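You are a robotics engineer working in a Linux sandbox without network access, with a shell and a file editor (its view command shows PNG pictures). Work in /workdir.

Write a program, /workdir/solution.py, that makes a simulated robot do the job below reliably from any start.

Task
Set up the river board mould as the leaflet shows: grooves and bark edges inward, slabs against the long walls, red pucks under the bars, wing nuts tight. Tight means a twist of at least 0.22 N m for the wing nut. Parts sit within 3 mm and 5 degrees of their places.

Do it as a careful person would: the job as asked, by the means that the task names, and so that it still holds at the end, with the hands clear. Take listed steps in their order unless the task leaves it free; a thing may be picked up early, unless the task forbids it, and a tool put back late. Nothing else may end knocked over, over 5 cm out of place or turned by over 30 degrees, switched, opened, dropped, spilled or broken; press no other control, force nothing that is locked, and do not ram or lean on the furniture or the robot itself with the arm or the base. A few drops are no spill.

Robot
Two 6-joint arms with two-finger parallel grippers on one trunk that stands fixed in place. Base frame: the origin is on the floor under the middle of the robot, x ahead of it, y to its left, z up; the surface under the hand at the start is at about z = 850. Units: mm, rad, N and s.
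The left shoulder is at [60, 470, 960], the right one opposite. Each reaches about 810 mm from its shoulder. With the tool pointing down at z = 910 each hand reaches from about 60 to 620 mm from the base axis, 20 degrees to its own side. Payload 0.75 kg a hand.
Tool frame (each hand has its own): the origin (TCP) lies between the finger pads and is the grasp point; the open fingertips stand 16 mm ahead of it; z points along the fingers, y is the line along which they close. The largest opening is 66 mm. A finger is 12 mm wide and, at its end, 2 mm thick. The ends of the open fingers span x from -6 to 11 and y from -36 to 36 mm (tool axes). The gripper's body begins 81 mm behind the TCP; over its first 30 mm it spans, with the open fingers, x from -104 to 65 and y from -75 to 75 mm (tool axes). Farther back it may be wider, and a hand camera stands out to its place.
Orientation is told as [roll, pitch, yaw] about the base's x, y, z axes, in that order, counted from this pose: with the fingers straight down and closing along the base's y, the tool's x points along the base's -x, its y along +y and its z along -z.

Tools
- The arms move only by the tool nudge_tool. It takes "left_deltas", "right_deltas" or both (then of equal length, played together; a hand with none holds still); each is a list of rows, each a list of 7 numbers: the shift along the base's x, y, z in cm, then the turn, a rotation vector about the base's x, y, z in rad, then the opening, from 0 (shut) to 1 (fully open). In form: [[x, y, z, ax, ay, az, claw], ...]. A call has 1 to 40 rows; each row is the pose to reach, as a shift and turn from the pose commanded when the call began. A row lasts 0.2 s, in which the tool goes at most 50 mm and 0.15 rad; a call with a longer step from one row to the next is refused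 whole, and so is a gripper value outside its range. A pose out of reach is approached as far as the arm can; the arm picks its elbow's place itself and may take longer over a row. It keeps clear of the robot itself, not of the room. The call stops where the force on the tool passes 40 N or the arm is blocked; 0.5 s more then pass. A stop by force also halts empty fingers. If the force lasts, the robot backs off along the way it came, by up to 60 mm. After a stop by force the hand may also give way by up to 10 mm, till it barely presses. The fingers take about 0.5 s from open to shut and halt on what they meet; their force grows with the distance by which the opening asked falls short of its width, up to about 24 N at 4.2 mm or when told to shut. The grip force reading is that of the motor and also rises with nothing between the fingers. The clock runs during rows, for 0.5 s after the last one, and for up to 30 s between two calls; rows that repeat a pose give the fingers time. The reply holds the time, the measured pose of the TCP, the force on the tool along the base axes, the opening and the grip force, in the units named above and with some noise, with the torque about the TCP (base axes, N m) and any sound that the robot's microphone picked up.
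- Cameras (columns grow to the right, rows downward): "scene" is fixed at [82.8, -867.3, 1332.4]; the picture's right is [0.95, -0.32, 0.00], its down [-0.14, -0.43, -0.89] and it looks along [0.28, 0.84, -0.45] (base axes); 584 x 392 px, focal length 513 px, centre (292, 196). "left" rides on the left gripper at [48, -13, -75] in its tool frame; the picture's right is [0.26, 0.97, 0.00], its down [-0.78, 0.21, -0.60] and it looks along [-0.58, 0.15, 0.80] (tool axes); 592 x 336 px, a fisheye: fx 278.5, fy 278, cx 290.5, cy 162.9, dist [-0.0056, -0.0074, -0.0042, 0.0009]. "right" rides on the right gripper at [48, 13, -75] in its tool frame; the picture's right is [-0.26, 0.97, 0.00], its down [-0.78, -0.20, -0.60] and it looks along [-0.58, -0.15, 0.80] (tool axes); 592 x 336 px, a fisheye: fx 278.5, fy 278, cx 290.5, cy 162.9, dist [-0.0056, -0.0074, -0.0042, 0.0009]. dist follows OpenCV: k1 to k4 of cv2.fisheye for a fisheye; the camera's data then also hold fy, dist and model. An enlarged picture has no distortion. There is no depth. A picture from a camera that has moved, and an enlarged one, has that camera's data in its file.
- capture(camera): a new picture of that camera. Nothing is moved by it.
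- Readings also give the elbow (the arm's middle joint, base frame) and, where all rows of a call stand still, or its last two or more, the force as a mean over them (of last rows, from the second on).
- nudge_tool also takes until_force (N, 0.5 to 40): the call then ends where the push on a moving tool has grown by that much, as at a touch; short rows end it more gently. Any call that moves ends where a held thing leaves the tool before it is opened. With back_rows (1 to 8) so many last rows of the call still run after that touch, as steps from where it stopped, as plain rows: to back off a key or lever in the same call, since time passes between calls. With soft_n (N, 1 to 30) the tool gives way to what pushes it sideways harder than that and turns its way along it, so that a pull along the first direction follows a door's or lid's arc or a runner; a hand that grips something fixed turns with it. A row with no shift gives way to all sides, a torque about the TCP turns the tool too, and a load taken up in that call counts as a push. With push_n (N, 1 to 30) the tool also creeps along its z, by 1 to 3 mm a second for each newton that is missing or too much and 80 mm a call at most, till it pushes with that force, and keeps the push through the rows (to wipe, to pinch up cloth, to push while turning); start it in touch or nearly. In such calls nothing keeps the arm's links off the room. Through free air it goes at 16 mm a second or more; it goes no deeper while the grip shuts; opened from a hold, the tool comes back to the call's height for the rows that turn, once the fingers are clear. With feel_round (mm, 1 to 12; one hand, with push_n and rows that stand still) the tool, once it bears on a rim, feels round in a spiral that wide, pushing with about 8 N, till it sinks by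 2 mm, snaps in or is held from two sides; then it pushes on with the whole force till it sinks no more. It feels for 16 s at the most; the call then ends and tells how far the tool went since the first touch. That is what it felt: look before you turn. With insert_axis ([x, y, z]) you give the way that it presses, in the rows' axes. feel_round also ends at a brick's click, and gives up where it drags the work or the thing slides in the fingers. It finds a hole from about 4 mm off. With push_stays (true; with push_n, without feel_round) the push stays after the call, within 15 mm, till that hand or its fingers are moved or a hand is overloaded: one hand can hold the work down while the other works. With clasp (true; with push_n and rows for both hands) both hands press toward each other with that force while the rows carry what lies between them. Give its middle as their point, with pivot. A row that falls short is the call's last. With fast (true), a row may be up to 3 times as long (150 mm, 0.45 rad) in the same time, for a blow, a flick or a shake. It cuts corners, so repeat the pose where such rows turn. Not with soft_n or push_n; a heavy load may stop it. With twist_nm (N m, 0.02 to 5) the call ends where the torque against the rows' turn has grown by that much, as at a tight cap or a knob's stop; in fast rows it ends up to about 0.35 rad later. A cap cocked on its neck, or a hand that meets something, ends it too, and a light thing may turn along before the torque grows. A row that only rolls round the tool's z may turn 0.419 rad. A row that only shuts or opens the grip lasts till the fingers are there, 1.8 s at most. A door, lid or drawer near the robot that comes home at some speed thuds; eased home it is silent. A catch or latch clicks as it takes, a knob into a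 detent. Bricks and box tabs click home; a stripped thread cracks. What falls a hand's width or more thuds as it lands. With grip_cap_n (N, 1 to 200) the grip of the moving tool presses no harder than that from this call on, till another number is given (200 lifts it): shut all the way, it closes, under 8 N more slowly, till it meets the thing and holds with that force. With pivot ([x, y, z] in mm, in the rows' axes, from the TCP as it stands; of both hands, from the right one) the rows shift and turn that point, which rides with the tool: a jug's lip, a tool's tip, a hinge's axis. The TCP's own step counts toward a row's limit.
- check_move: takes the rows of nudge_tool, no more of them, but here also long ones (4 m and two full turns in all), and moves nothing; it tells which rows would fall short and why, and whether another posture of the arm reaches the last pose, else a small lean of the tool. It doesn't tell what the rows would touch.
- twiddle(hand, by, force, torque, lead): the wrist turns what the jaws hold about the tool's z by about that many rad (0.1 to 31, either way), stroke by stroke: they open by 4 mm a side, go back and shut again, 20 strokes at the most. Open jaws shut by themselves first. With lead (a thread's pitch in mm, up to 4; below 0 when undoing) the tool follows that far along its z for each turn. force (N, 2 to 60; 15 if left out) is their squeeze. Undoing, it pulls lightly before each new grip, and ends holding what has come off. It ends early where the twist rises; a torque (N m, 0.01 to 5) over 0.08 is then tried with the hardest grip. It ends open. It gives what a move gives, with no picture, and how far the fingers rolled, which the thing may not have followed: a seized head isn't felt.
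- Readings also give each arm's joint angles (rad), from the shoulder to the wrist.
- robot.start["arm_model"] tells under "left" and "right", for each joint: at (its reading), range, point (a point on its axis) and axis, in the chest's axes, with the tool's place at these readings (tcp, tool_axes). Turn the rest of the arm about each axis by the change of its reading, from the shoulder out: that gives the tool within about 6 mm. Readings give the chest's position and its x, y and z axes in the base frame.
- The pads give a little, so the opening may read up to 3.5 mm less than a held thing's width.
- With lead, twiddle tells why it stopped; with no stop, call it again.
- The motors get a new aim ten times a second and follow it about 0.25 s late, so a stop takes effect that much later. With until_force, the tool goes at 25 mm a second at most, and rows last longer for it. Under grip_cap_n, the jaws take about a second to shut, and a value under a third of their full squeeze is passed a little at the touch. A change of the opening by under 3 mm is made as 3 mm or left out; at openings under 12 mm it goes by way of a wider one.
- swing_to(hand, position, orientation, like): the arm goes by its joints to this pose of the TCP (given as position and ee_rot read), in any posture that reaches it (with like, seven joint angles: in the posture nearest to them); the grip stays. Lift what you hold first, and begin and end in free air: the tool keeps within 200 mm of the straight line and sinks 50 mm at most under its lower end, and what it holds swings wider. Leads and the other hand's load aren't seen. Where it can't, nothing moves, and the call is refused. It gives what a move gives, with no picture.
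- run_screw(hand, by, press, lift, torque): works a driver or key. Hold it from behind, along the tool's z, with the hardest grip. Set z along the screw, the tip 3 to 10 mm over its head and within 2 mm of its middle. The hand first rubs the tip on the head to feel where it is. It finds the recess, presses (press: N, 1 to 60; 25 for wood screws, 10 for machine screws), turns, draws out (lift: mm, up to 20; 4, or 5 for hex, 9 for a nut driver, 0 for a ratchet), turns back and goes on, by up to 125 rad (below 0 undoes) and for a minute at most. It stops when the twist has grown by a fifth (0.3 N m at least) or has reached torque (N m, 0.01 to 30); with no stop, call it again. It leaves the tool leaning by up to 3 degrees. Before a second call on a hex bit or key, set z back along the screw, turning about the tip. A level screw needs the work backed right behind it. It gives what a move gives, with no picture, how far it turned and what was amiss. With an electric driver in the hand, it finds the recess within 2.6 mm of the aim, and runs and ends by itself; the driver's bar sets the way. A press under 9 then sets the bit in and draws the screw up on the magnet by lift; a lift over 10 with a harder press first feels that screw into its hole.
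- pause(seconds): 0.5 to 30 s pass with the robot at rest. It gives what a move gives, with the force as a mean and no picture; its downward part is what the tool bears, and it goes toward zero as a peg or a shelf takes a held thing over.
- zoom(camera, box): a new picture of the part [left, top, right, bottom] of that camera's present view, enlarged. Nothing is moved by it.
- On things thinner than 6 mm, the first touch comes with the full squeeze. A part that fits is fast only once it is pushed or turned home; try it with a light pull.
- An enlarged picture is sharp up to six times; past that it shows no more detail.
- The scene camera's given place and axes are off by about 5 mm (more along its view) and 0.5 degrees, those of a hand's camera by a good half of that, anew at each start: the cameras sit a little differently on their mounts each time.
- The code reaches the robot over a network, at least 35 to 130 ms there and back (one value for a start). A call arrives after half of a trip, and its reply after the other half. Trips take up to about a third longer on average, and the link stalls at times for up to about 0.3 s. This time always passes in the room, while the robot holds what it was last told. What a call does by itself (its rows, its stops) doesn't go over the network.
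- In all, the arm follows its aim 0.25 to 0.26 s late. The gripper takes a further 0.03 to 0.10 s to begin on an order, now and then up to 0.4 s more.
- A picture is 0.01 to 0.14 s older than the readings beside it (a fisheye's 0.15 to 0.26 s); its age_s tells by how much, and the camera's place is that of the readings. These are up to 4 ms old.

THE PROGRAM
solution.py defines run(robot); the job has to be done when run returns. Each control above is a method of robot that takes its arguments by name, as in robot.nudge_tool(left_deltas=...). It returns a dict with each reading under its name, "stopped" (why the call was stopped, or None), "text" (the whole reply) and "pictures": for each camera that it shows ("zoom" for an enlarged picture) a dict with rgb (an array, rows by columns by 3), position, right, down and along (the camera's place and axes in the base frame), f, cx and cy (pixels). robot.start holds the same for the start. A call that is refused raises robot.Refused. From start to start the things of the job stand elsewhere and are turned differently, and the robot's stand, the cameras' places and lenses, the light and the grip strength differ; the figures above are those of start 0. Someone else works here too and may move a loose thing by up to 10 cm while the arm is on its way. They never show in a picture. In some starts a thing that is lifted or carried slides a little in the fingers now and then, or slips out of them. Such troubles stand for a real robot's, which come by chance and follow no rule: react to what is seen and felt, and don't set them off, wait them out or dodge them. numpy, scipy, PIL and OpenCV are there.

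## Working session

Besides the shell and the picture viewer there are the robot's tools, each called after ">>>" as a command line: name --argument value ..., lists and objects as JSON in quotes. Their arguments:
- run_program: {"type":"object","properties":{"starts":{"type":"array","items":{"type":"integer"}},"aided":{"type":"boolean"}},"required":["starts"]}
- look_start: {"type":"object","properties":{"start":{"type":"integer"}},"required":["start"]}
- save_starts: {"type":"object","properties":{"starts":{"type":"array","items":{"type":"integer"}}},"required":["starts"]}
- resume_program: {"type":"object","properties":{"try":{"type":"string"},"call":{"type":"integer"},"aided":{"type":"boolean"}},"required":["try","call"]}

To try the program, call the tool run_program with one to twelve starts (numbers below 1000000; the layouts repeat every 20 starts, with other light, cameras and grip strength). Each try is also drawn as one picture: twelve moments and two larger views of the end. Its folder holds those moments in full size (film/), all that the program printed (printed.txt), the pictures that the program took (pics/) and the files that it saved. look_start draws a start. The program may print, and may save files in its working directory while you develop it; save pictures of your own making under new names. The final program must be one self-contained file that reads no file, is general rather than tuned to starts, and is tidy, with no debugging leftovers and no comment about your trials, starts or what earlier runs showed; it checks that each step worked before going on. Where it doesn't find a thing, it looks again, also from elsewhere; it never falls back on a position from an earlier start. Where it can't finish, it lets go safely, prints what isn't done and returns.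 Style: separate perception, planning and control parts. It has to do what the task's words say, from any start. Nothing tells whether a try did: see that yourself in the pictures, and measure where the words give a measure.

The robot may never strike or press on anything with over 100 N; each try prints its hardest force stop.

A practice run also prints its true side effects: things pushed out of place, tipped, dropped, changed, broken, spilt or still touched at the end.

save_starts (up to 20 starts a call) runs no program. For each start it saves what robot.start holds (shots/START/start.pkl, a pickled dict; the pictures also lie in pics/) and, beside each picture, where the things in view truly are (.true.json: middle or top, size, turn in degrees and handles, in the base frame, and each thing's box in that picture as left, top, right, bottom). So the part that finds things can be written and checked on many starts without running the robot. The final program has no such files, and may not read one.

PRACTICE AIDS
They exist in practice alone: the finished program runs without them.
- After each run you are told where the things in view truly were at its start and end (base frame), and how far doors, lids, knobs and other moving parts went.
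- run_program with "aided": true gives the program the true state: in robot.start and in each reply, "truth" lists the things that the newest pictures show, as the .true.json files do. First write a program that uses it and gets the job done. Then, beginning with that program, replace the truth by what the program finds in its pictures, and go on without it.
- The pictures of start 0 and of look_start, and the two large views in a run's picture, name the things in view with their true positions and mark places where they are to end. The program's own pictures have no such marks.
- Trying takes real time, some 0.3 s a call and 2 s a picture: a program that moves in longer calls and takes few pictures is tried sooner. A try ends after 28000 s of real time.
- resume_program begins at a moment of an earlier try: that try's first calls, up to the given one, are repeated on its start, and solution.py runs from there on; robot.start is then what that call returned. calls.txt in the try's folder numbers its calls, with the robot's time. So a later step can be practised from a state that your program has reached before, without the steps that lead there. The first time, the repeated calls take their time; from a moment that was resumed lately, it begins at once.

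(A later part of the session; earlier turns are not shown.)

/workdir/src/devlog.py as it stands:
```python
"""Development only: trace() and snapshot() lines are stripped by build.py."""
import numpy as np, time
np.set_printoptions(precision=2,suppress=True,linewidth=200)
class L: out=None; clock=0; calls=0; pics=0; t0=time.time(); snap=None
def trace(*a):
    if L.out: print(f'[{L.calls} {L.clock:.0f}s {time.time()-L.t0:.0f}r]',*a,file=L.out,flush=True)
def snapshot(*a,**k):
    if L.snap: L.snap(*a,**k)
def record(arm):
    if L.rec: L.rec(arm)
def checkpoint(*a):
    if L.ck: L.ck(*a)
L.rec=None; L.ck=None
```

```bash
cd /workdir; cat src/a_geometry.py src/b_shapes.py src/c_parts.py
```

```text
import functools
import itertools

import cv2
import numpy as np
from scipy.linalg import block_diag
from scipy.spatial import ConvexHull
from scipy.spatial.transform import Rotation
from devlog import trace, snapshot, record, checkpoint

# ======================================================================================
# Geometry: poses are 4 x 4 matrices, lengths are mm, angles are rad
# ======================================================================================

EX, EY, EZ = np.eye(3)
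TOOL_DOWN = np.diag([-1.0, 1.0, -1.0])
DEG = np.pi / 180


def norm(v):
    return float(np.linalg.norm(v))


def unit(v):
    v = np.asarray(v, float)
    return v / np.maximum(np.linalg.norm(v, axis=-1, keepdims=True), 1e-12)


def wrap(angle, period=2 * np.pi):
    return (angle + period / 2) % period - period / 2


def rot(vector):
    return Rotation.from_rotvec(np.array(vector, float)).as_matrix()


def rot_z(angle):
    return rot([0.0, 0.0, angle])


def rotvec(R):
    return Rotation.from_matrix(R).as_rotvec()


def rot_between(a, b):
    """The smallest rotation that takes direction a to direction b."""
    axis = np.cross(a, b)
    return rot(unit(axis) * np.arctan2(norm(axis), np.dot(a, b)))


def angle_between(a, b):
    return float(np.arctan2(norm(np.cross(a, b)), np.dot(a, b)))


def pose(position=(0, 0, 0), R=None):
    R = np.eye(3) if R is None else R
    T = np.zeros((*np.broadcast_shapes(np.shape(position)[:-1], R.shape[:-2]), 4, 4))
    T[..., :3, :3], T[..., :3, 3], T[..., 3, 3] = R, position, 1
    return T


def inv(T):
    return pose(-np.einsum('...ji,...j->...i', T[..., :3, :3], T[..., :3, 3]), np.swapaxes(T[..., :3, :3], -1, -2))


def apply(T, points):
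    """One point or rows of points, moved by one pose or by each of many."""
    points = np.asarray(points, float)
    if points.ndim == 1:
        return T[..., :3, :3] @ points + T[..., :3, 3]
    return points @ np.swapaxes(T[..., :3, :3], -1, -2) + T[..., None, :3, 3]


def shifted(T, shift):
    return pose(T[..., :3, 3] + shift, T[..., :3, :3])


def lifted(T, height):
    return shifted(T, np.multiply.outer(height, EZ))


def turned(T, R, pivot):
    return pose((T[..., :3, 3] - pivot) @ R.T + pivot, R @ T[..., :3, :3])


def stepped(T, step):
    """T moved by a step: a shift of its origin and a turn about it, in base axes."""
    return pose(T[..., :3, 3] + step[..., :3], rot(step[..., 3:]) @ T[..., :3, :3])


def step_between(A, B):
    return np.r_[B[:3, 3] - A[:3, 3], rotvec(B[:3, :3] @ A[:3, :3].T)]


def blend(A, B, share):
    return stepped(A, step_between(A, B) * share)


def heading(direction):
    return float(np.arctan2(direction[1], direction[0]))


def level(angle):
    return np.array([np.cos(angle), np.sin(angle), 0.0])
from a_geometry import *
# ======================================================================================
# Shapes: the edges that a camera can see, and convex solids that hide what lies behind
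# ======================================================================================


class Solid:
    """A convex solid, held as planes (normals . x <= offsets) and as corners."""

    def __init__(self, corners):
        hull = ConvexHull(corners)
        planes = hull.equations
        _, first = np.unique(np.round(planes, 2) + 0.0, axis=0, return_index=True)
        self.normals, self.offsets = planes[first, :3], -planes[first, 3]
        self.corners = np.asarray(corners, float)[hull.vertices]
        self.centre = self.corners.mean(0)
        self.radius = np.linalg.norm(self.corners - self.centre, axis=1).max()

    def hides(self, eye, points, margin):
        """Which points lie behind the solid, grown by margin, as seen from eye."""
        rays = points - eye
        length = np.linalg.norm(rays, axis=1)
        along = np.clip(rays @ (self.centre - eye) / length ** 2, 0, 1)
        miss = np.linalg.norm(eye + along[:, None] * rays - self.centre, axis=1)
        near = np.flatnonzero(miss < self.radius + abs(margin))
        hidden = np.zeros(len(points), bool)
        if len(near):
            rate = rays[near] @ self.normals.T
            room = self.offsets + margin - self.normals @ eye
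            at = room / np.where(np.abs(rate) < 1e-9, 1e-9, rate)
            enter = np.where(rate < 0, at, 0).max(1)
            leave = np.where(rate >= 0, at, np.inf).min(1)
            hidden[near] = (enter < leave) & (enter < 1)
        return hidden

    def edge_points(self, spacing):
        """The corners, and points along the edges between them."""
        on_plane = (np.abs(self.corners @ self.normals.T - self.offsets) < 0.3).astype(int)
        points = [self.corners]
        for i, j in np.argwhere(np.triu(on_plane @ on_plane.T >= 2, 1)):
            count = int(norm(self.corners[i] - self.corners[j]) / spacing) + 2
            points.append(np.linspace(self.corners[i], self.corners[j], count)[1:-1])
        return np.vstack(points)

    def surface_points(self, spacing):
        """Points all over the faces and edges."""
        axes = [np.linspace(a, b, int((b - a) / spacing) + 2) for a, b in zip(self.corners.min(0), self.corners.max(0))]
        grid = box_corners(*axes)
        depths = self.offsets - grid @ self.normals.T
        points = grid + self.normals[depths.argmin(1)] * depths.min(1)[:, None]
        return np.vstack([self.edge_points(spacing), points[(np.abs(depths.min(1)) < spacing / 2) & (self.distance(points) < 0.1)]])

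    def distance(self, points):
        """A lower bound of each point's distance from the solid, negative inside."""
        return (points @ self.normals.T - self.offsets).max(-1)


def thinned(points, spacing):
    return points[np.sort(np.unique(np.round(points / spacing), axis=0, return_index=True)[1])]


def box_corners(x, y, z):
    return np.array(list(itertools.product(x, y, z)), float)


def circle(radius, count, centre=(0, 0)):
    angles = (np.arange(count) + 0.5) * 2 * np.pi / count
    return np.c_[np.cos(angles), np.sin(angles)] * radius + centre


def extruded(outline, z0, z1):
    return np.vstack([np.c_[outline, np.full(len(outline), z)] for z in (z0, z1)])


class Shape:
    """Edges are sampled: each sample has a point, a tangent, the normals of its two faces
    and the look of the material that it bounds. The sides of a shiny shape mirror what it stands
    on, so only the edges of its upward faces show."""

    def __init__(self, spacing, shiny=False):
        self.spacing, self.shiny = spacing, shiny
        self.samples = np.zeros((0, 13))
        self.shafts = []
        self.solids = []

    def _add(self, points, tangents, face, other, look):
        columns = [np.broadcast_to(c, points.shape) for c in (points, tangents, face, other)]
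        self.samples = np.vstack([self.samples, np.c_[np.hstack(columns), np.full(len(points), look)]])

    def line(self, a, b, face, other, look, count=None):
        a, b = np.asarray(a, float), np.asarray(b, float)
        count = count or max(2, round(norm(b - a) / self.spacing))
        share = (np.arange(count) + 0.5) / count
        self._add(a + share[:, None] * (b - a), unit(b - a), face, other, look)

    def rim(self, centre, radius, up, look, hole=False, count=28):
        """A round edge on a flat face whose normal is up (1 or -1) times z."""
        radial = np.c_[circle(1, count), np.zeros(count)]
        self._add(centre + radius * radial, np.cross(EZ, radial), up * EZ, -radial if hole else radial, look)

    def shaft(self, centre, radius, z0, z1, look):
        self.shafts.append((np.asarray(centre, float), radius, z0, z1, look))

    def cylinder(self, centre, radius, z0, z1):
        self.solids.append(Solid(extruded(circle(radius, 14, centre), z0, z1)))

    def prism(self, outline, z0, z1, look, frame=np.eye(4), skip=(), faces=(1, -1), uprights=True):
        """The edges of an anticlockwise outline, drawn out from z0 to z1."""
        R, outline = frame[:3, :3], np.asarray(outline, float)
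        sides = np.roll(outline, -1, 0) - outline
        outward = unit(np.c_[sides[:, 1], -sides[:, 0], np.zeros(len(sides))])
        for i, a in enumerate(outline):
            if i in skip:
                continue
            for up in faces:
                ends = apply(frame, [[*p, z1 if up > 0 else z0] for p in (a, a + sides[i])])
                self.line(*ends, R @ EZ * up, R @ outward[i], look)
            if uprights and np.cross(outward[i - 1], outward[i])[2] > 0.5:
                self.line(*apply(frame, [[*a, z0], [*a, z1]]), R @ outward[i - 1], R @ outward[i], look)

    def seen_from(self, eye, up=EZ):
        """Points, tangents, outward directions, looks and outline flags of the edges facing eye."""
        points, tangents, face, other = (self.samples[:, i:i + 3] for i in (0, 3, 6, 9))
        sight = unit(eye - points)
        a, b = (face * sight).sum(1), (other * sight).sum(1)
        swap = (a <= 0.05)[:, None]
        inner, outer = np.where(swap, other, face), np.where(swap, face, other)
        outward = outer - inner * (outer * inner).sum(1, keepdims=True)
        facing = ((a > 0.1) & ((face @ up > 0.35) | (not self.shiny))) | ((b > 0.1) & ((other @ up > 0.35) | (not self.shiny)))
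        parts = [np.c_[points, tangents, outward, self.samples[:, 12], np.minimum(a, b) <= 0.05][facing]]
        for centre, radius, z0, z1, look in self.shafts:
            towards = eye[:2] - centre
            if norm(towards) < 2 * radius:
                continue
            count = max(3, round((z1 - z0) / min(self.spacing, 2.0)))
            heights = z0 + (np.arange(count) + 0.5) / count * (z1 - z0)
            for side in (-1, 1):
                radial = level(heading(towards) + side * np.arccos(radius / norm(towards)))
                parts.append(np.c_[np.tile(centre + radius * radial[:2], (count, 1)), heights,
                                   np.tile([*EZ, *radial, look, 1], (count, 1))])
        return np.vstack(parts)

    def corners(self):
        return np.vstack([solid.corners for solid in self.solids])

    def cloud(self):
        return np.vstack([points for solid in self.solids for points in (solid.edge_points(7.0), solid.centre)])

    def centre(self):
        return (self.corners.min(0) + self.corners.max(0)) / 2

    def radius(self):
        return np.linalg.norm(self.corners - self.centre, axis=1).max()


def solid_shape(*corner_sets):
    shape = Shape(0)
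    shape.solids = [Solid(corners) for corners in corner_sets]
    return shape


def rectangle(length, width):
    return np.array([[-1, -1], [1, -1], [1, 1], [-1, 1]]) * [length / 2, width / 2]


def clearance(a, b, enough=20.0):
    """The gap between two bodies, or enough if it is wider than that."""
    gap = enough
    if norm(apply(a.T, a.shape.centre) - apply(b.T, b.shape.centre)) < a.shape.radius + b.shape.radius + enough:
        for one, other in ((a, b), (b, a)):
            points, corners = apply(inv(other.T) @ one.T, one.shape.cloud), other.shape.corners
            points = points[((points > corners.min(0) - gap) & (points < corners.max(0) + gap)).all(1)]
            if len(points):
                gap = min(gap, *(solid.distance(points).min() for solid in other.shape.solids))
    return gap
from b_shapes import *
# ======================================================================================
# The kit. In the mould's frame the origin is the middle of the plate's top, x runs along
# the long walls and y points away from the robot. A part's origin is the middle of its foot.
# ======================================================================================

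ANY, DARK, WHITE, METAL, RED, HOLE, WALNUT, ASH = range(8)

TABLE_Z, BOARD_THICKNESS, PLATE_HEIGHT = 850.0, 12.0, 17.0
BOARD = ((-490.0, 490.0), (-110.0, 240.0))
PLATE = (340.0, 210.0, 15.0)
STUD_X, STUD_Y, STUD_TOP, STUD_RADIUS = 80.0, 87.5, 74.0, 3.9
STUDS = [np.array([x, y, STUD_TOP]) for y in (STUD_Y, -STUD_Y) for x in (-STUD_X, STUD_X)]
LONG_WALL = (340.0, 25.0, 40.0)
GROOVE = (139.5, 160.5, 6.5)
END_WALL = (162.0, 20.0, 40.0)
SLAB_LENGTH, SLAB_HEIGHT, SLAB_BACK = 278.0, 25.0, 23.5
ASH_WIDTHS = [55.6, 56.4, 56.5, 54.5, 50.3, 46.9, 43.9, 43.6, 44.1, 44.5, 43.8, 41.5, 39.1, 38.6, 40.3, 43.2, 46.2, 49.5, 52.3, 52.3, 50.5]
WALNUT_WIDTHS = [39.8, 43.5, 46.9, 50.1, 51.9, 51.6, 50.6, 50.8, 52.0, 53.6, 54.5, 53.2, 49.7, 46.5, 43.1, 40.3, 39.6, 40.7, 41.9, 41.7, 40.5]
BAR = (209.6, 27.6, 16.0)
PUCK_RADIUS, PUCK_HEIGHT, PUCK_Y = 14.9, 14.0, 53.5
WASHER_RADIUS, WASHER_HEIGHT = 11.85, 2.0
HUB_RADIUS, HUB_HEIGHT, WING_THICKNESS = 8.0, 11.7, 3.3
WING = [(7.0, 1.4), (12.5, 2.8), (20.35, 12.1), (20.2, 20.4), (12.5, 20.3), (7.0, 10.5)]


def plate_shape(size=PLATE, top=STUD_TOP, sx=STUD_X, sy=STUD_Y, radius=STUD_RADIUS, face=2.85, inset=0.3):
    shape = Shape(5.0)
    length, width, height = size
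    shape.prism(rectangle(length, width), -height, -inset, DARK, uprights=False)
    shape.solids.append(Solid(extruded(rectangle(length, width), -height, -inset)))
    for x, y in itertools.product((-sx, sx), (-sy, sy)):
        shape.shaft((x, y), radius, 10, top - 20, ANY)
        shape.shaft((x, y), radius, top - 18, top - 1.5, METAL)
        shape.rim((x, y, top), face, 1, ANY, count=20)
        shape.cylinder((x, y), radius, 0, top - 1)
    return shape


def long_wall_shape(size=LONG_WALL, groove=GROOVE, hole=4.45, sx=STUD_X):
    """The grooves are on the +y side."""
    shape = Shape(4.0)
    (x, y), height, (a, b, depth) = (size[0] / 2, size[1] / 2), size[2], groove
    shape.prism([(-x, -y), (x, -y), (x, y), (b, y), (b, y - depth), (a, y - depth), (a, y),
                 (-a, y), (-a, y - depth), (-b, y - depth), (-b, y), (-x, y)], 0, height, WHITE)
    for side in (-1, 1):
        shape.rim((side * sx, 0, height), hole, 1, HOLE, hole=True, count=20)
    for xs, ys in (((-x, x), (-y, y - depth)), ((-a, a), (0, y)), ((b, x), (0, y)), ((-x, -b), (0, y))):
        shape.solids.append(Solid(box_corners(xs, ys, (0, height))))
    return shape


def block_shape(size, look):
    shape = Shape(3.0)
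    shape.prism(rectangle(*size[:2]), 0, size[2], look)
    shape.solids.append(Solid(extruded(rectangle(*size[:2]), 0, size[2])))
    return shape


def bar_shape(size=BAR, hole=4.9, sy=STUD_Y):
    shape = block_shape(size, METAL)
    for side in (-1, 1):
        shape.rim((side * sy, 0, size[2]), hole, 1, HOLE, hole=True, count=20)
    return shape


def slab_shape(widths, length=SLAB_LENGTH, height=SLAB_HEIGHT):
    """The sawn edge is at y = -SLAB_BACK and the bark on the +y side."""
    shape = Shape(3.5)
    bark = np.c_[np.linspace(-length / 2, length / 2, len(widths)), np.array(widths) - SLAB_BACK]
    shape.prism(np.vstack([bark[[0, -1]] * [1, 0] - [0, SLAB_BACK], bark[::-1]]), 0, height, ANY)
    for i in range(0, len(bark) - 1, 4):
        piece = bark[i:i + 5]
        shape.solids.append(Solid(extruded(np.vstack([piece, piece[[0, -1]] * [1, 0] - [0, SLAB_BACK]]), 0, height)))
    return shape


def disc_shape(radius, height, look, bore=None):
    shape = Shape(2.0)
    shape.rim((0, 0, height), radius, 1, look, count=40)
    shape.rim((0, 0, 0), radius, -1, look, count=40)
    if bore:
        shape.rim((0, 0, height), bore, 1, HOLE, hole=True, count=20)
    else:
        shape.shaft((0, 0), radius, 0, height, look)
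    shape.cylinder((0, 0), radius, 0, height)
    return shape


def nut_shape(radius=HUB_RADIUS, height=HUB_HEIGHT, wing=WING, thickness=WING_THICKNESS, bore=4.9):
    """The wings lie along x."""
    shape = Shape(1.2, shiny=True)
    shape.rim((0, 0, height), radius, 1, METAL, count=32)
    shape.rim((0, 0, height), bore, 1, ANY, hole=True, count=20)
    shape.rim((0, 0, 0), radius, -1, METAL, count=32)
    shape.cylinder((0, 0), radius, 0, height)
    for turn in (0, np.pi):
        frame = pose(R=rot_z(turn) @ rot(EX * np.pi / 2))
        shape.prism(wing, -thickness / 2, thickness / 2, METAL, frame, skip=(len(wing) - 1,))
        shape.solids.append(Solid(apply(frame, extruded(np.array(wing), -thickness / 2, thickness / 2))))
    return shape


UPRIGHT, ON_SIDE = np.eye(3), rot(EX * np.pi / 2)


class Kind:
    """A sort of part. It is sought with its foot at the given heights over the board, and its
    shape repeats after a turn by period about its z."""

    def __init__(self, name, shape, look, count, mass, period, heights=(0,), rests=(UPRIGHT,)):
        self.name, self.shape, self.look, self.count, self.mass = name, shape, look, count, mass
        self.period, self.heights, self.rests = period, heights, rests

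    def resting(self, R, z):
        """The pose in which the part, turned by R, stands on the level z with its middle at x = y = 0."""
        return pose([*-(R @ self.shape.centre)[:2], z - (self.shape.corners @ R[2]).min()], R)


BASE_PLATE = Kind('plate', plate_shape(), DARK, 1, 0, np.pi)
LONG = Kind('long wall', long_wall_shape(), WHITE, 2, 0.32, 2 * np.pi)
END = Kind('end wall', block_shape(END_WALL, WHITE), WHITE, 2, 0.12, np.pi, (0, -BOARD_THICKNESS / 2, -BOARD_THICKNESS),
           (UPRIGHT, ON_SIDE))
ASH_SLAB = Kind('ash slab', slab_shape(ASH_WIDTHS), ASH, 1, 0.22, 2 * np.pi)
WALNUT_SLAB = Kind('walnut slab', slab_shape(WALNUT_WIDTHS), WALNUT, 1, 0.21, 2 * np.pi)
PUCK = Kind('puck', disc_shape(PUCK_RADIUS, PUCK_HEIGHT, RED), RED, 4, 0.01, 0)
CLAMP = Kind('bar', bar_shape(), METAL, 2, 0.25, np.pi)
WASHER = Kind('washer', disc_shape(WASHER_RADIUS, WASHER_HEIGHT, METAL, 4.4), METAL, 4, 0.006, 0, (8, 0))
NUT = Kind('wing nut', nut_shape(), METAL, 4, 0.025, np.pi, rests=(UPRIGHT, ON_SIDE))

# The gripper, in the tool's frame. A finger is a wedge that touches with its tip.
TIP = np.array([3.8, 0.0, 16.0])
FULL_OPENING = 66.0
GRIPPER_BODY = [box_corners((-30, 24), (-77, 77), (-108, -80)), box_corners((-42, 18), (-24, 24), (-160, -100)),
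                np.vstack([box_corners((-115, -68), (-24, 24), (-135, -102)), box_corners((-60, -30), (-24, 24), (-155, -125))]),
                box_corners((-28, 28), (-38, 38), (-230, -150))]
CAMERA_BODY = box_corners((20, 67), (-28, 28), (-100, -70))


@functools.lru_cache(maxsize=None)
def gripper_shape(opening):
    shape = Shape(1.5)
    for side in (-1, 1):
        def points(rows):
            return np.array([(x, side * (opening / 2 + y), z) for x, y, z in rows])

        tip = points([(8.8, -0.15, 16), (-1.25, -0.15, 16), (8.8, 1.8, 16), (-1.25, 1.8, 16)])
        root = points([(17.7, 4.3, -29), (-17.35, 4.3, -29), (17.7, 21.55, -29), (-17.35, 21.55, -29)])
        inner, outer = unit([0, -side * 45, -4.45]), unit([0, side * 45, 19.75])
        shape.line(tip[0], tip[1], inner, EZ, DARK)
        shape.line(tip[1], root[1], inner, unit([-45, 0, 16.1]), DARK)
        shape.line(tip[2], root[2], unit([45, 0, 8.9]), outer, DARK)
        knuckle = points([(x, y, z) for x, z in ((17.7, -29), (-17.35, -29), (27, -47), (27, -57), (-30, -55),
                                                 (18, -82), (-26, -82)) for y in (4.3, 27)])
        shape.solids += [Solid(np.vstack([tip, root])), Solid(knuckle)]
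    shape.solids += [Solid(corners) for corners in GRIPPER_BODY]
    return shape
```

```bash
cd /workdir; cat src/d_vision.py src/e_arm.py
```

```text
from c_parts import *
# ======================================================================================
# Perception 1: fitting shapes to the edges in pictures
# ======================================================================================


GAMMA = 2.0


class Frame:
    """Something with a pose that a fit may change: a camera or a body."""

    def __init__(self, T):
        self.T = np.array(T, float)


class Body(Frame):
    def __init__(self, name, shape, T, margin=-0.3):
        super().__init__(T)
        self.name, self.shape, self.margin = name, shape, margin

    @property
    def at(self):
        return self.T[:3, 3]


class View:
    """An undistorted picture. Its screens are the robot's own bodies that may stand in the way."""

    def __init__(self, picture, camera, screens=()):
        self.camera, self.screens = camera, list(screens)
        self.image = cv2.GaussianBlur(picture['rgb'].astype(np.float32), (0, 0), 0.7)
        self.focal, self.centre = picture['f'], np.array([picture['cx'], picture['cy']]) - 0.5
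        self.size = np.array(self.image.shape[1::-1])

    @property
    def eye(self):
        return self.camera.T[:3, 3]

    def project(self, points):
        """Pixels and depths of points in the base frame."""
        local = (points - self.eye) @ self.camera.T[:3, :3]
        return local[..., :2] / np.maximum(local[..., 2:], 1e-3) * self.focal + self.centre, local[..., 2]

    def rays(self, pixels):
        flat = (np.asarray(pixels, float) - self.centre) / self.focal
        return np.concatenate([flat, np.ones_like(flat[..., :1])], -1) @ self.camera.T[:3, :3].T

    def on_level(self, pixels, z):
        rays = self.rays(pixels)
        return self.eye + rays * (z - self.eye[2]) / np.minimum(rays[..., 2:], -1e-3)

    def shows(self, points, border=3):
        pixels, depth = self.project(points)
        return (depth > 15) & ((pixels > border) & (pixels < self.size - 1 - border)).all(-1)

    def hidden(self, points, bodies=()):
        hidden = np.zeros(len(points), bool)
        for body in [*bodies, *self.screens]:
            back = inv(body.T)
            eye, local = apply(back, self.eye), apply(back, points)
            for solid in body.shape.solids:
                hidden |= solid.hides(eye, local, body.margin)
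        return hidden

    def colours(self, pixels):
        pixels = np.asarray(pixels, np.float32)
        return cv2.remap(self.image, pixels[..., 0], pixels[..., 1], cv2.INTER_LINEAR,
                         borderMode=cv2.BORDER_REPLICATE)


def ramp(value, low, high, least=0.0):
    return np.clip((value - low) / (high - low), least, 1)


def warmth(rgb):
    """About 0 for grey and white things and 0.2 or more for the wooden board."""
    return (rgb[..., 0] - rgb[..., 2]) / (rgb[..., 0] + rgb[..., 2] + 20)


def redness(rgb):
    return (rgb[..., 0] - rgb[..., 1]) / (rgb[..., 0] + rgb[..., 1] + 20)


def plausibility(looks, outline, inside, outside):
    """How well the colours on the two sides of each candidate edge suit the material."""
    rise = functools.partial(ramp, least=0.15)
    contrast = np.log((inside.mean(-1) + 8) / (outside.mean(-1) + 8))
    grey = rise(-warmth(inside), -0.22, -0.12)
    rules = {DARK: np.where(outline, rise(-contrast, -0.1, 0.3), 0.15) * grey,
             WHITE: grey * rise(inside.mean(-1), 35, 70),
             METAL: np.maximum(grey, 0.5),
             RED: rise(redness(inside), 0.15, 0.3) * np.where(outline, rise(-redness(outside), -0.4, -0.2), 0.4),
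             HOLE: grey * rise(contrast, -0.3, 0.1)}
    result = np.ones(inside.shape[:-1])
    for look, value in rules.items():
        result = np.where(looks == look, value, result)
    return result


class Edges:
    """The visible edge samples of some bodies in one view, and the picture's edges near them."""

    CANDIDATES = 5

    def __init__(self, view, bodies, others=(), gap=5.0):
        self.view, self.bodies = view, list(bodies)
        rows = [self._facing(view, body, index, gap) for index, body in enumerate(self.bodies)]
        rows = np.vstack([np.zeros((0, 13)), *rows])
        world = self._world(rows[:, 0].astype(int), rows[:, 1:4])
        rows = rows[~view.hidden(world, {*self.bodies, *others})] if len(rows) else rows
        self.owner, self.local = rows[:, 0].astype(int), rows[:, 1:4]
        self.pixels, self.normals = rows[:, 4:6], rows[:, 6:8]
        self.looks, self.outline, self.tangents = rows[:, 8], rows[:, 9] > 0.5, rows[:, 10:]

    @staticmethod
    def _facing(view, body, index, gap):
        seen = body.shape.seen_from(apply(inv(body.T), view.eye), body.T[2, :3])
        seen = seen[view.shows(apply(body.T, seen[:, :3]))]
        pixels, ahead, out = (view.project(apply(body.T, seen[:, :3] + 0.1 * step))[0]
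                              for step in (0, seen[:, 3:6], seen[:, 6:9]))
        normals = unit((ahead - pixels)[:, ::-1] * [1, -1])
        normals *= np.where((normals * (out - pixels)).sum(1) < 0, -1, 1)[:, None]
        cells = np.c_[np.round(pixels / gap), np.round(normals * 1.3)]
        keep = np.sort(np.unique(cells, axis=0, return_index=True)[1])
        return np.c_[np.full(len(seen), index), seen[:, :3], pixels, normals, seen[:, 9:], seen[:, 3:6]][keep]

    def _world(self, owner, local):
        poses = np.array([body.T for body in self.bodies]).reshape(-1, 4, 4)[owner]
        return np.einsum('nij,nj->ni', poses[:, :3, :3], local) + poses[:, :3, 3]

    def __len__(self):
        return len(self.owner)

    @property
    def points(self):
        return self._world(self.owner, self.local)

    def search(self, reach):
        """Find the candidate edges within reach pixels along each sample's normal."""
        offsets = np.arange(-int(reach) - 3, int(reach) + 4)
        along = self.normals[:, ::-1] * [1, -1]
        lines = self.pixels[:, None] + offsets[:, None] * self.normals[:, None]
        strips = np.array([self.view.colours(lines + side * along[:, None]) for side in (-2, 0, 2)])
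        colours = strips.mean(0)
        light = colours ** GAMMA
        across = np.linalg.norm(light[:, 2:] - light[:, :-2], axis=-1)
        low, mid, high = across[:, 1:-3], across[:, 2:-2], across[:, 3:-1]
        step = np.linalg.norm(np.sqrt(colours[:, 4:-2] + 10) - np.sqrt(colours[:, 2:-4] + 10), axis=-1) ** 2
        slant = np.linalg.norm(np.sqrt(strips[2] + 10) - np.sqrt(strips[0] + 10), axis=-1)[:, 3:-3] ** 2
        strength = step / (step + 0.25) * step / (step + slant + 1e-6) * ((mid >= low) & (mid > high))
        strength *= plausibility(self.looks[:, None], self.outline[:, None], colours[:, :-6], colours[:, 6:])
        place = offsets[3:-3] + 0.5 * (low - high) / np.minimum(low - 2 * mid + high, -1e-6)
        best = np.argsort(-strength, 1)[:, :self.CANDIDATES]
        self.strength = np.take_along_axis(strength, best, 1)
        self.found = np.where(self.strength > 0, np.take_along_axis(place, best, 1), 0)

    def linearised(self, frames):
        """Each sample's present offset along its normal, and its rates against the frames' steps."""
        view, points = self.view, self.points
        pixels, depth = view.project(points)
        flat = (pixels - view.centre) / view.focal
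        push = np.c_[self.normals, -(self.normals * flat).sum(1)] @ view.camera.T[:3, :3].T
        push *= (view.focal / depth)[:, None]
        rates = np.zeros((len(self), 6 * len(frames)))
        for i, frame in enumerate(frames):
            if frame is view.camera:
                sign = -np.ones(len(self))
            elif frame in self.bodies:
                sign = self.owner == self.bodies.index(frame)
            else:
                continue
            rates[:, 6 * i:6 * i + 6] = np.c_[push, np.cross(points - frame.T[:3, 3], push)] * sign[:, None]
        return ((pixels - self.pixels) * self.normals).sum(1), rates

    def matched(self, offsets, width):
        """The best candidate's distance from each sample, and its weight."""
        misses = self.found - offsets[:, None]
        weights = self.strength / (1 + (misses / width) ** 2) ** 2
        best = weights.argmax(1)[:, None]
        return np.take_along_axis(misses, best, 1)[:, 0], np.take_along_axis(weights, best, 1)[:, 0]


def spread(shift, turn):
    """A covariance of steps, from the standard deviations of shift (mm) and turn (degrees)."""
    return np.diag(np.r_[np.broadcast_to(shift, 3), np.broadcast_to(turn, 3) * DEG] ** 2)


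def lever(origin, new_origin):
    """Takes a step that is told about one origin to the same step told about another."""
    matrix = np.eye(6)
    matrix[:3, 3:] = np.cross(np.eye(3), np.asarray(new_origin) - origin).T
    return matrix


def own_axes(T):
    """Takes a step that is told in the axes of T to the same step in base axes."""
    return block_diag(T[:3, :3], T[:3, :3])


class Fit:
    """Moves the free frames, within their joint covariance, until the bodies' edges lie on the
    edges in the views. The other bodies only hide things."""

    def __init__(self, views, bodies, frames, covariance, others=(), gap=5.0):
        self.views, self.bodies, self.others, self.gap = views, list(bodies), list(others), gap
        self.frames, self.covariance = list(frames), covariance
        self.priors = [frame.T.copy() for frame in self.frames]
        self.information = self.stiffness = np.linalg.inv(covariance)
        self.edges = []

    def _sample(self, reach=None):
        self.edges = [e for e in (Edges(v, self.bodies, self.others, self.gap) for v in self.views) if len(e)]
        for edges in self.edges:
            rates = edges.linearised(self.frames)[1]
            expected = np.sqrt(np.einsum('ij,jk,ik->i', rates, self.covariance, rates))
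            edges.search(reach or np.clip(2.5 * np.percentile(expected, 80), 6, 70))

    def strayed(self):
        return np.concatenate([step_between(T, frame.T) for T, frame in zip(self.priors, self.frames)])

    def _move(self, steps):
        for frame, step in zip(self.frames, steps.reshape(-1, 6)):
            frame.T = stepped(frame.T, step)

    def hunt(self, tries=700):
        """A wide search by annealed random steps, for starts that are many pixels off."""
        self._sample()
        if not self.edges:
            return self
        rates = np.vstack([e.linearised(self.frames)[1] for e in self.edges])
        found, strength = (np.vstack([getattr(e, name) for e in self.edges]) for name in ('found', 'strength'))
        random = np.random.default_rng(0)
        some = random.permutation(len(rates))[:400]
        rates, found, strength = rates[some], found[some], strength[some]
        grid, strayed = np.arange(-80, 81), self.strayed()
        steps = random.multivariate_normal(-strayed, self.covariance, 2 * tries)
        steps[0] = 0
        scatter = np.median(np.std(steps @ rates.T, 0))
        for width in np.geomspace(max(scatter / 3, 1.6), 1.5, 7):
            table = (strength[..., None] / (1 + ((grid - found[..., None]) / width) ** 2)).max(1)
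            table -= table[:, 60:101].mean(1, keepdims=True) * 0.5
            at = np.clip(np.rint(steps @ rates.T).astype(int) + 80, 0, 160)
            cost = np.einsum('ij,jk,ik->i', steps + strayed, self.stiffness, steps + strayed)
            scores = table[np.arange(len(rates)), at].mean(1) - 0.002 * cost
            elite = steps[np.argsort(-scores)[:tries // 16]]
            jitter = np.linalg.inv(self.stiffness * 2 + rates.T @ rates / len(rates) * (3 / width ** 2))
            steps = np.vstack([elite, np.repeat(elite, 15, 0)
                               + random.multivariate_normal(np.zeros(len(jitter)), jitter, 15 * len(elite))])
        self._move(elite[0])
        return self

    def settle(self, widths=(3.0, 1.5, 1.0)):
        """Robust least squares on the nearest edges."""
        for width in widths:
            self._sample(max(4, 2.5 * width))
            for _ in range(5):
                self.information, pull = self.stiffness.copy(), -self.stiffness @ self.strayed()
                for edges in self.edges:
                    offsets, rates = edges.linearised(self.frames)
                    misses, weights = edges.matched(offsets, width)
                    weights = weights / (2 * width) ** 2
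                    self.information += rates.T @ (rates * weights[:, None])
                    pull += rates.T @ (weights * misses)
                self._move(np.linalg.solve(self.information, pull))
        return self

    def uncertainty(self, frame):
        i = 6 * self.frames.index(frame)
        return np.linalg.inv(self.information)[i:i + 6, i:i + 6]

    def support(self, body=None):
        """The share of the visible samples that found their edge, and their number."""
        hits = [e.matched(e.linearised([])[0], 1.5)[1][[body in (None, e.bodies[i]) for i in e.owner]]
                for e in self.edges]
        hits = np.concatenate(hits) if hits else np.zeros(0)
        return (float(np.minimum(hits / 0.5, 1).mean()) if len(hits) else 0.0), len(hits)
from d_vision import *
# ======================================================================================
# Arm kinematics. Joint angles are told in one convention for both arms: waist, shoulder
# and elbow (positive pitches down), forearm roll, wrist pitch, wrist roll.
# ======================================================================================

JOINTS = [0, 1, 3, 4, 5, 6]
JOINT_AXES = [2, 1, 1, 0, 1, 0]
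FLANGE = rot(-EY * np.pi / 2) @ TOOL_DOWN
LEAST_BEND = 0.27


def axis_turns(axis, angles):
    """Rotation matrices about x, y or z (axis 0, 1 or 2) for an array of angles."""
    R = np.zeros((*np.shape(angles), 3, 3))
    i, j = (axis + 1) % 3, (axis + 2) % 3
    R[..., axis, axis] = 1
    R[..., i, i] = R[..., j, j] = np.cos(angles)
    R[..., j, i] = np.sin(angles)
    R[..., i, j] = -R[..., j, i]
    return R


def pose_from_readings(readings, hand):
    return pose(readings[hand + '_position'],
                Rotation.from_euler('xyz', readings[hand + '_ee_rot']).as_matrix() @ TOOL_DOWN)


def pose_from_picture(picture):
    axes = np.c_[picture['right'], picture['down'], picture['along']]
    return pose(picture['position'], Rotation.from_matrix(axes).as_matrix())


class Chain:
    """An arm as its readings tell it: two links and a spherical wrist."""

    def __init__(self, start, hand):
        model, self.hand = start['arm_model'][hand], hand
        chest = pose(start['chest position'], np.array(start['chest axes']).T)
        points = apply(chest, np.array(model['point'])[JOINTS])
        tool = chest @ pose(model['tcp'], Rotation.from_matrix(np.array(model['tool_axes']).T).as_matrix())
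        self.shoulder = points[1]
        self.lengths = [0, norm(points[2] - points[1]), norm(points[4] - points[2]), 0, 0, norm(tool[:3, 3] - points[4])]
        self.home, self.read_home = self.inverse(tool), np.array(model['at'])[JOINTS]
        axes = np.array(model['axis'])[JOINTS] @ chest[:3, :3].T
        self.signs = np.sign((self.frames(self.home)[2] * axes).sum(1))
        self.limits = np.sort(self.converted(np.array(model['range'])[JOINTS].T), 0)
        self.limits[0, 2], self.limits[0, 4] = LEAST_BEND, 0.2

    def converted(self, read):
        return self.home + self.signs * (read - self.read_home)

    def frames(self, angles):
        """The tool's pose, and each joint's point and axis."""
        R, at, points, axes = np.eye(3), np.broadcast_to(self.shoulder, (*angles.shape[:-1], 3)), [], []
        for i, (axis, length) in enumerate(zip(JOINT_AXES, self.lengths)):
            R = R @ axis_turns(axis, angles[..., i])
            points.append(at)
            axes.append(R[..., axis])
            at = at + R[..., 0] * length
        T = np.tile(np.eye(4), (*angles.shape[:-1], 1, 1))
        T[..., :3, :3], T[..., :3, 3] = R @ FLANGE, at
        return T, np.stack(points, -2), np.stack(axes, -2)

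    def forward(self, angles):
        return self.frames(angles)[0]

    def jacobian(self, angles):
        T, points, axes = self.frames(angles)
        return np.c_[np.cross(axes, T[:3, 3] - points), axes].T

    def wrist(self, T):
        """The wrist's place relative to the shoulder."""
        return T[..., :3, 3] - self.lengths[5] * T[..., :3, 2] - self.shoulder

    def inverse(self, T):
        """Joint angles for tool poses. Out of reach the elbow's bend is negative."""
        upper, fore = self.lengths[1:3]
        wrist = self.wrist(T)
        cosine = ((wrist ** 2).sum(-1) - upper ** 2 - fore ** 2) / (2 * upper * fore)
        bend = np.arccos(np.clip(cosine, -1, 1))
        waist = np.arctan2(wrist[..., 1], wrist[..., 0])
        shoulder = -np.arctan2(wrist[..., 2], np.hypot(wrist[..., 0], wrist[..., 1])) \
            - np.arctan2(fore * np.sin(bend), upper + fore * np.cos(bend))
        R = np.swapaxes(axis_turns(2, waist) @ axis_turns(1, shoulder + bend), -1, -2) @ T[..., :3, :3] @ FLANGE.T
        return np.stack([waist, shoulder, np.where(cosine > 1, 1 - cosine, bend),
                         np.arctan2(R[..., 1, 0], -R[..., 2, 0]), np.arccos(np.clip(R[..., 0, 0], -1, 1)),
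                         np.arctan2(R[..., 0, 1], R[..., 0, 2])], -1)

    def room(self, angles):
        """How far the joint nearest to its limit is from it."""
        return np.minimum(angles - self.limits[0], self.limits[1] - angles).min(-1)

    def angles_from(self, readings):
        """The joint angles that agree best with the joint readings and the tool's pose."""
        angles = self.converted(np.array(readings[self.hand + '_joint angles'])[JOINTS])
        weights = np.repeat([1 / 0.1, 1 / 0.001], 3)
        rates = self.jacobian(angles) * weights[:, None]
        misses = step_between(self.forward(angles), pose_from_readings(readings, self.hand)) * weights
        return angles + np.linalg.solve(rates.T @ rates + np.eye(6) / 0.0007 ** 2, rates.T @ misses)
```

```bash
cd /workdir; cat src/f_scene.py src/devlog.py
```

```text
from e_arm import *
# ======================================================================================
# Perception 2: one Kalman filter over the errors of both arms and the poses of all parts
# ======================================================================================


class Hand:
    """Where an arm's tool and camera truly are: its chain, corrected by estimated errors."""

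    JOINT, BASE, WRIST, MOUNT, DRIFT = (slice(a, b) for a, b in ((0, 22), (22, 25), (25, 31), (31, 37), (37, 43)))
    DRIFT_SPREAD = spread(0.35, 0.1)
    PRIOR = block_diag(np.diag((np.r_[1, 1, 1, 2.5, 2.5, 2.5, [0.25] * 6, 0.1, 0.2, 0.4, 0.4, 0.08, 0.15, 0.6, 0.6,
                                      0.25, 0.25] * DEG) ** 2),
                       np.eye(3) * 3.0 ** 2, spread(1.5, 1.0), spread(2.5, 0.3), DRIFT_SPREAD)

    def __init__(self, start, name):
        self.name, self.chain = name, Chain(start, name)
        self.errors = np.zeros(len(self.PRIOR))
        self.given_mount = inv(pose_from_readings(start, name)) @ pose_from_picture(start['pictures'][name])
        self.lens = start['pictures'][name]
        self.part = None
        self.read(start)
        self.drift_angles = self.angles

    def read(self, readings):
        self.angles = self.chain.angles_from(readings)
        self.opening = readings[self.name + '_width']

    def shift(self, step):
        self.errors = self.errors + step

    def _torques(self, frames, mass, centre, last=5):
        _, points, axes = frames
        return (np.cross(centre[..., None, :] - points, -EZ) * axes).sum(-1) * (np.arange(6) <= last) * mass * 0.00981

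    def load_torques(self, angles):
        """What the weight of the held part does to each joint, in N m."""
        if not self.part:
            return np.zeros(angles.shape)
        frames = self.chain.frames(angles)
        return self._torques(frames, self.part.kind.mass, apply(frames[0] @ self.part.grip, self.part.shape.centre))

    def _joint_terms(self, angles):
        """What the joints' errors grow with: offsets, angles, own weight, the load, and play in the wrist."""
        T, points, _ = frames = self.chain.frames(angles)
        own = self._torques(frames, 0.8, points[..., 1:3, :].mean(-2), 1) + self._torques(frames, 0.8, points[..., 2:5:2, :].mean(-2), 2) \
            + self._torques(frames, 0.9, apply(T, (-10, 0, -110)))
        load = self.load_torques(angles)
        causes = [(np.ones(angles.shape), 0, 6), (angles - self.chain.home, 0, 6), (own - [0, 6, 4, 0, 0, 0], 1, 5), (load, 1, 5),
                  (np.tanh((own + load) / 0.1), 3, 5)]
        return np.concatenate([(size[..., None] * np.eye(6))[..., first:end] for size, first, end in causes], -1)

    def fade(self, angles):
        """How much of the error that the last picture left unexplained still holds at these angles."""
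        return np.exp(-np.linalg.norm(angles - self.drift_angles, axis=-1) / 0.5)

    def tool_at(self, angles):
        T = self.chain.forward(angles + self._joint_terms(angles) @ self.errors[self.JOINT])
        T = T @ stepped(np.eye(4), self.errors[self.WRIST])
        return stepped(shifted(T, self.errors[self.BASE]), np.multiply.outer(self.fade(angles), self.errors[self.DRIFT]))

    def tool_rates(self, angles):
        terms = self._joint_terms(angles)
        joints = self.chain.jacobian(angles + terms @ self.errors[self.JOINT]) @ terms
        return np.c_[joints, np.eye(6, 3), own_axes(self.tool_at(angles)), np.zeros((6, 6)), np.eye(6) * self.fade(angles)]

    def angles_for(self, T):
        """The joint readings at which the tool is truly at T."""
        angles = self.chain.inverse(T)
        for _ in range(3):
            angles = self.chain.inverse(T @ inv(self.tool_at(angles)) @ self.chain.forward(angles))
        return angles

    @property
    def tool(self):
        return self.tool_at(self.angles)

    @property
    def mount(self):
        return stepped(self.given_mount, self.errors[self.MOUNT])

    def gripper(self, T=None, opening=None):
        opening = self.opening if opening is None else opening
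        return Body('gripper', gripper_shape(round(max(opening, 0), 1)), self.tool if T is None else T)


class Part(Body):
    """A thing of the kit. While a hand holds it, grip is its pose in that tool's frame. Once it is
    in its place, it goes wherever its base goes."""

    def __init__(self, kind, T):
        super().__init__(kind.name, kind.shape, T)
        self.kind, self.hand, self.grip, self.base, self.place = kind, None, None, None, None

    def shift(self, step):
        if self.hand:
            self.grip = stepped(self.grip, step)
        else:
            self.T = stepped(self.T, step)


class Shot(View):
    """A picture of a hand's camera, with the joint angles at which it was taken."""

    def __init__(self, hand, picture):
        super().__init__(picture, Frame(np.eye(4)))
        self.hand, self.opening = hand, hand.opening
        self.angles = hand.angles = hand.chain.inverse(pose_from_picture(picture) @ inv(hand.given_mount))
        self.refresh()

    def refresh(self):
        tool = self.hand.tool_at(self.angles)
        self.camera.T = tool @ self.hand.mount
        self.screens = [self.hand.gripper(tool, self.opening)]
        return self


class Scene:
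    def __init__(self, start):
        self.blocks, self.covariance = {}, np.zeros((0, 0))
        self.hands = [Hand(start, name) for name in ('left', 'right')]
        for hand in self.hands:
            self.reset(hand, Hand.PRIOR)
        self.parts = []

    def reset(self, thing, covariance):
        """Forget what was known about a thing's error, or take a new thing in."""
        if thing not in self.blocks:
            self.blocks[thing] = slice(len(self.covariance), len(self.covariance) + len(covariance))
            self.covariance = block_diag(self.covariance, covariance)
        block = self.blocks[thing]
        self.covariance[block], self.covariance[:, block] = 0, 0
        self.covariance[block, block] = covariance

    def loosen(self, part, covariance, pivot=None):
        """Allow for an unknown step of a part about a pivot, told in the tool's frame if it is held."""
        arm = np.eye(6) if pivot is None else lever(pivot, (part.grip if part.hand else part.T)[:3, 3])
        self.covariance[self.blocks[part], self.blocks[part]] += arm @ covariance @ arm.T

    def loosen_hand(self, hand, covariance):
        self._renew_drift(hand)
        self.covariance[self._drift_block(hand), self._drift_block(hand)] += covariance

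    def add(self, part, covariance):
        self.parts.append(part)
        self.reset(part, covariance)
        return part

    def _tool_rates(self, hand, origin):
        rates = np.zeros((6, len(self.covariance)))
        rates[:, self.blocks[hand]] = lever(hand.tool[:3, 3], origin) @ hand.tool_rates(hand.angles)
        return rates

    def _part_rates(self, part):
        rates = self._tool_rates(part.hand, part.at) if part.hand else np.zeros((6, len(self.covariance)))
        rates[:, self.blocks[part]] = own_axes(part.hand.tool) if part.hand else np.eye(6)
        if part.base:
            rates[:, self.blocks[part.base]] = lever(part.base.at, part.at)
        return rates

    def _redefine(self, part, rates):
        change = np.eye(len(self.covariance))
        change[self.blocks[part]] = rates
        self.covariance = change @ self.covariance @ change.T

    def attach(self, part, hand, grip):
        part.hand, part.grip, part.base, part.place, hand.part = hand, grip, None, None, part
        self.reset(part, spread(0.01, 0.01))
        self.follow_hands()

    def detach(self, part):
        self.follow_hands()
        self._redefine(part, self._part_rates(part))
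        part.hand.part = None
        part.hand = part.grip = None

    def set_level(self, part, T):
        """Take it as known that a part has the height and the tilt of T."""
        centre = apply(part.T, part.shape.centre)
        part.T = turned(part.T, rot_between(part.T[:3, :3] @ T[2, :3], EZ), centre)
        part.T = lifted(part.T, apply(T, part.shape.centre)[2] - centre[2])
        rates = np.zeros((6, len(self.covariance)))
        rates[:, self.blocks[part]] = np.diag([1, 1, 0, 0, 0, 1])
        self._redefine(part, rates)
        self.loosen(part, spread([0, 0, 0.3], [0.15, 0.15, 0]))

    def fix(self, part, base, place):
        part.base, part.place = base, place
        self.reset(part, spread([0.5, 0.5, 0.2], [0.1, 0.1, 30 / part.shape.radius]))

    def follow_hands(self):
        for hand in self.hands:
            if hand.part:
                hand.part.T = hand.tool @ hand.part.grip

    def _drift_block(self, hand):
        return slice(self.blocks[hand].start + Hand.DRIFT.start, self.blocks[hand].start + Hand.DRIFT.stop)

    def _renew_drift(self, hand):
        fade, block = hand.fade(hand.angles), self._drift_block(hand)
        self.covariance[block] *= fade
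        self.covariance[:, block] *= fade
        self.covariance[block, block] += (1 - fade ** 2) * Hand.DRIFT_SPREAD
        hand.errors[Hand.DRIFT] *= fade
        hand.drift_angles = hand.angles

    def fit(self, shot, parts=None, fingers=False, wide=False):
        """Fit a shot to the parts and the fingers. Nothing changes until the fit is accepted."""
        hand = shot.hand
        present, hand.angles = hand.angles, shot.angles
        self._renew_drift(hand)
        self.follow_hands()
        shot.refresh()
        parts = [p for p in (self.parts if parts is None else parts) if shot.shows(apply(p.T, p.shape.cloud)).any()]
        twins = [Body(p.name, p.shape, p.T) for p in parts]
        rates = [self._tool_rates(hand, shot.eye)] + [self._part_rates(p) for p in parts]
        start = self.blocks[hand].start
        rates[0][:, start + Hand.MOUNT.start:start + Hand.MOUNT.stop] = own_axes(hand.tool)
        if fingers:
            twins.append(shot.screens.pop())
            rates.append(self._tool_rates(hand, twins[-1].at))
        rates = np.vstack(rates)
        flaws = block_diag(spread(0.02, 0.01), *[spread(0.12, 0.12 / max(b.shape.radius, 20) / DEG) for b in twins])
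        fit = Fit([shot], twins, [shot.camera, *twins], rates @ self.covariance @ rates.T + flaws,
                  [p for p in self.parts if p not in parts])
        fit.gain, fit.twins = self.covariance @ rates.T @ fit.stiffness, dict(zip(parts, twins))
        hand.angles = present
        return (fit.hunt() if wide else fit).settle()

    def accept(self, fit, trust=True):
        """Take a fit's steps over. Without trust they only give a better start for the next fit."""
        change = fit.gain @ fit.strayed()
        for thing, block in self.blocks.items():
            thing.shift(change[block])
        for part in self.parts:
            if part.base:
                part.shift(lever(part.base.at, part.at) @ change[self.blocks[part.base]])
        if trust:
            self.covariance -= fit.gain @ (fit.covariance - np.linalg.inv(fit.information)) @ fit.gain.T
            self.covariance = (self.covariance + self.covariance.T) / 2
        self.follow_hands()
"""Development only: trace() and snapshot() lines are stripped by build.py."""
import numpy as np, time
np.set_printoptions(precision=2,suppress=True,linewidth=200)
class L: out=None; clock=0; calls=0; pics=0; t0=time.time(); snap=None
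def trace(*a):
    if L.out: print(f'[{L.calls} {L.clock:.0f}s {time.time()-L.t0:.0f}r]',*a,file=L.out,flush=True)
def snapshot(*a,**k):
    if L.snap: L.snap(*a,**k)
def record(arm):
    if L.rec: L.rec(arm)
def checkpoint(*a):
    if L.ck: L.ck(*a)
L.rec=None; L.ck=None
```

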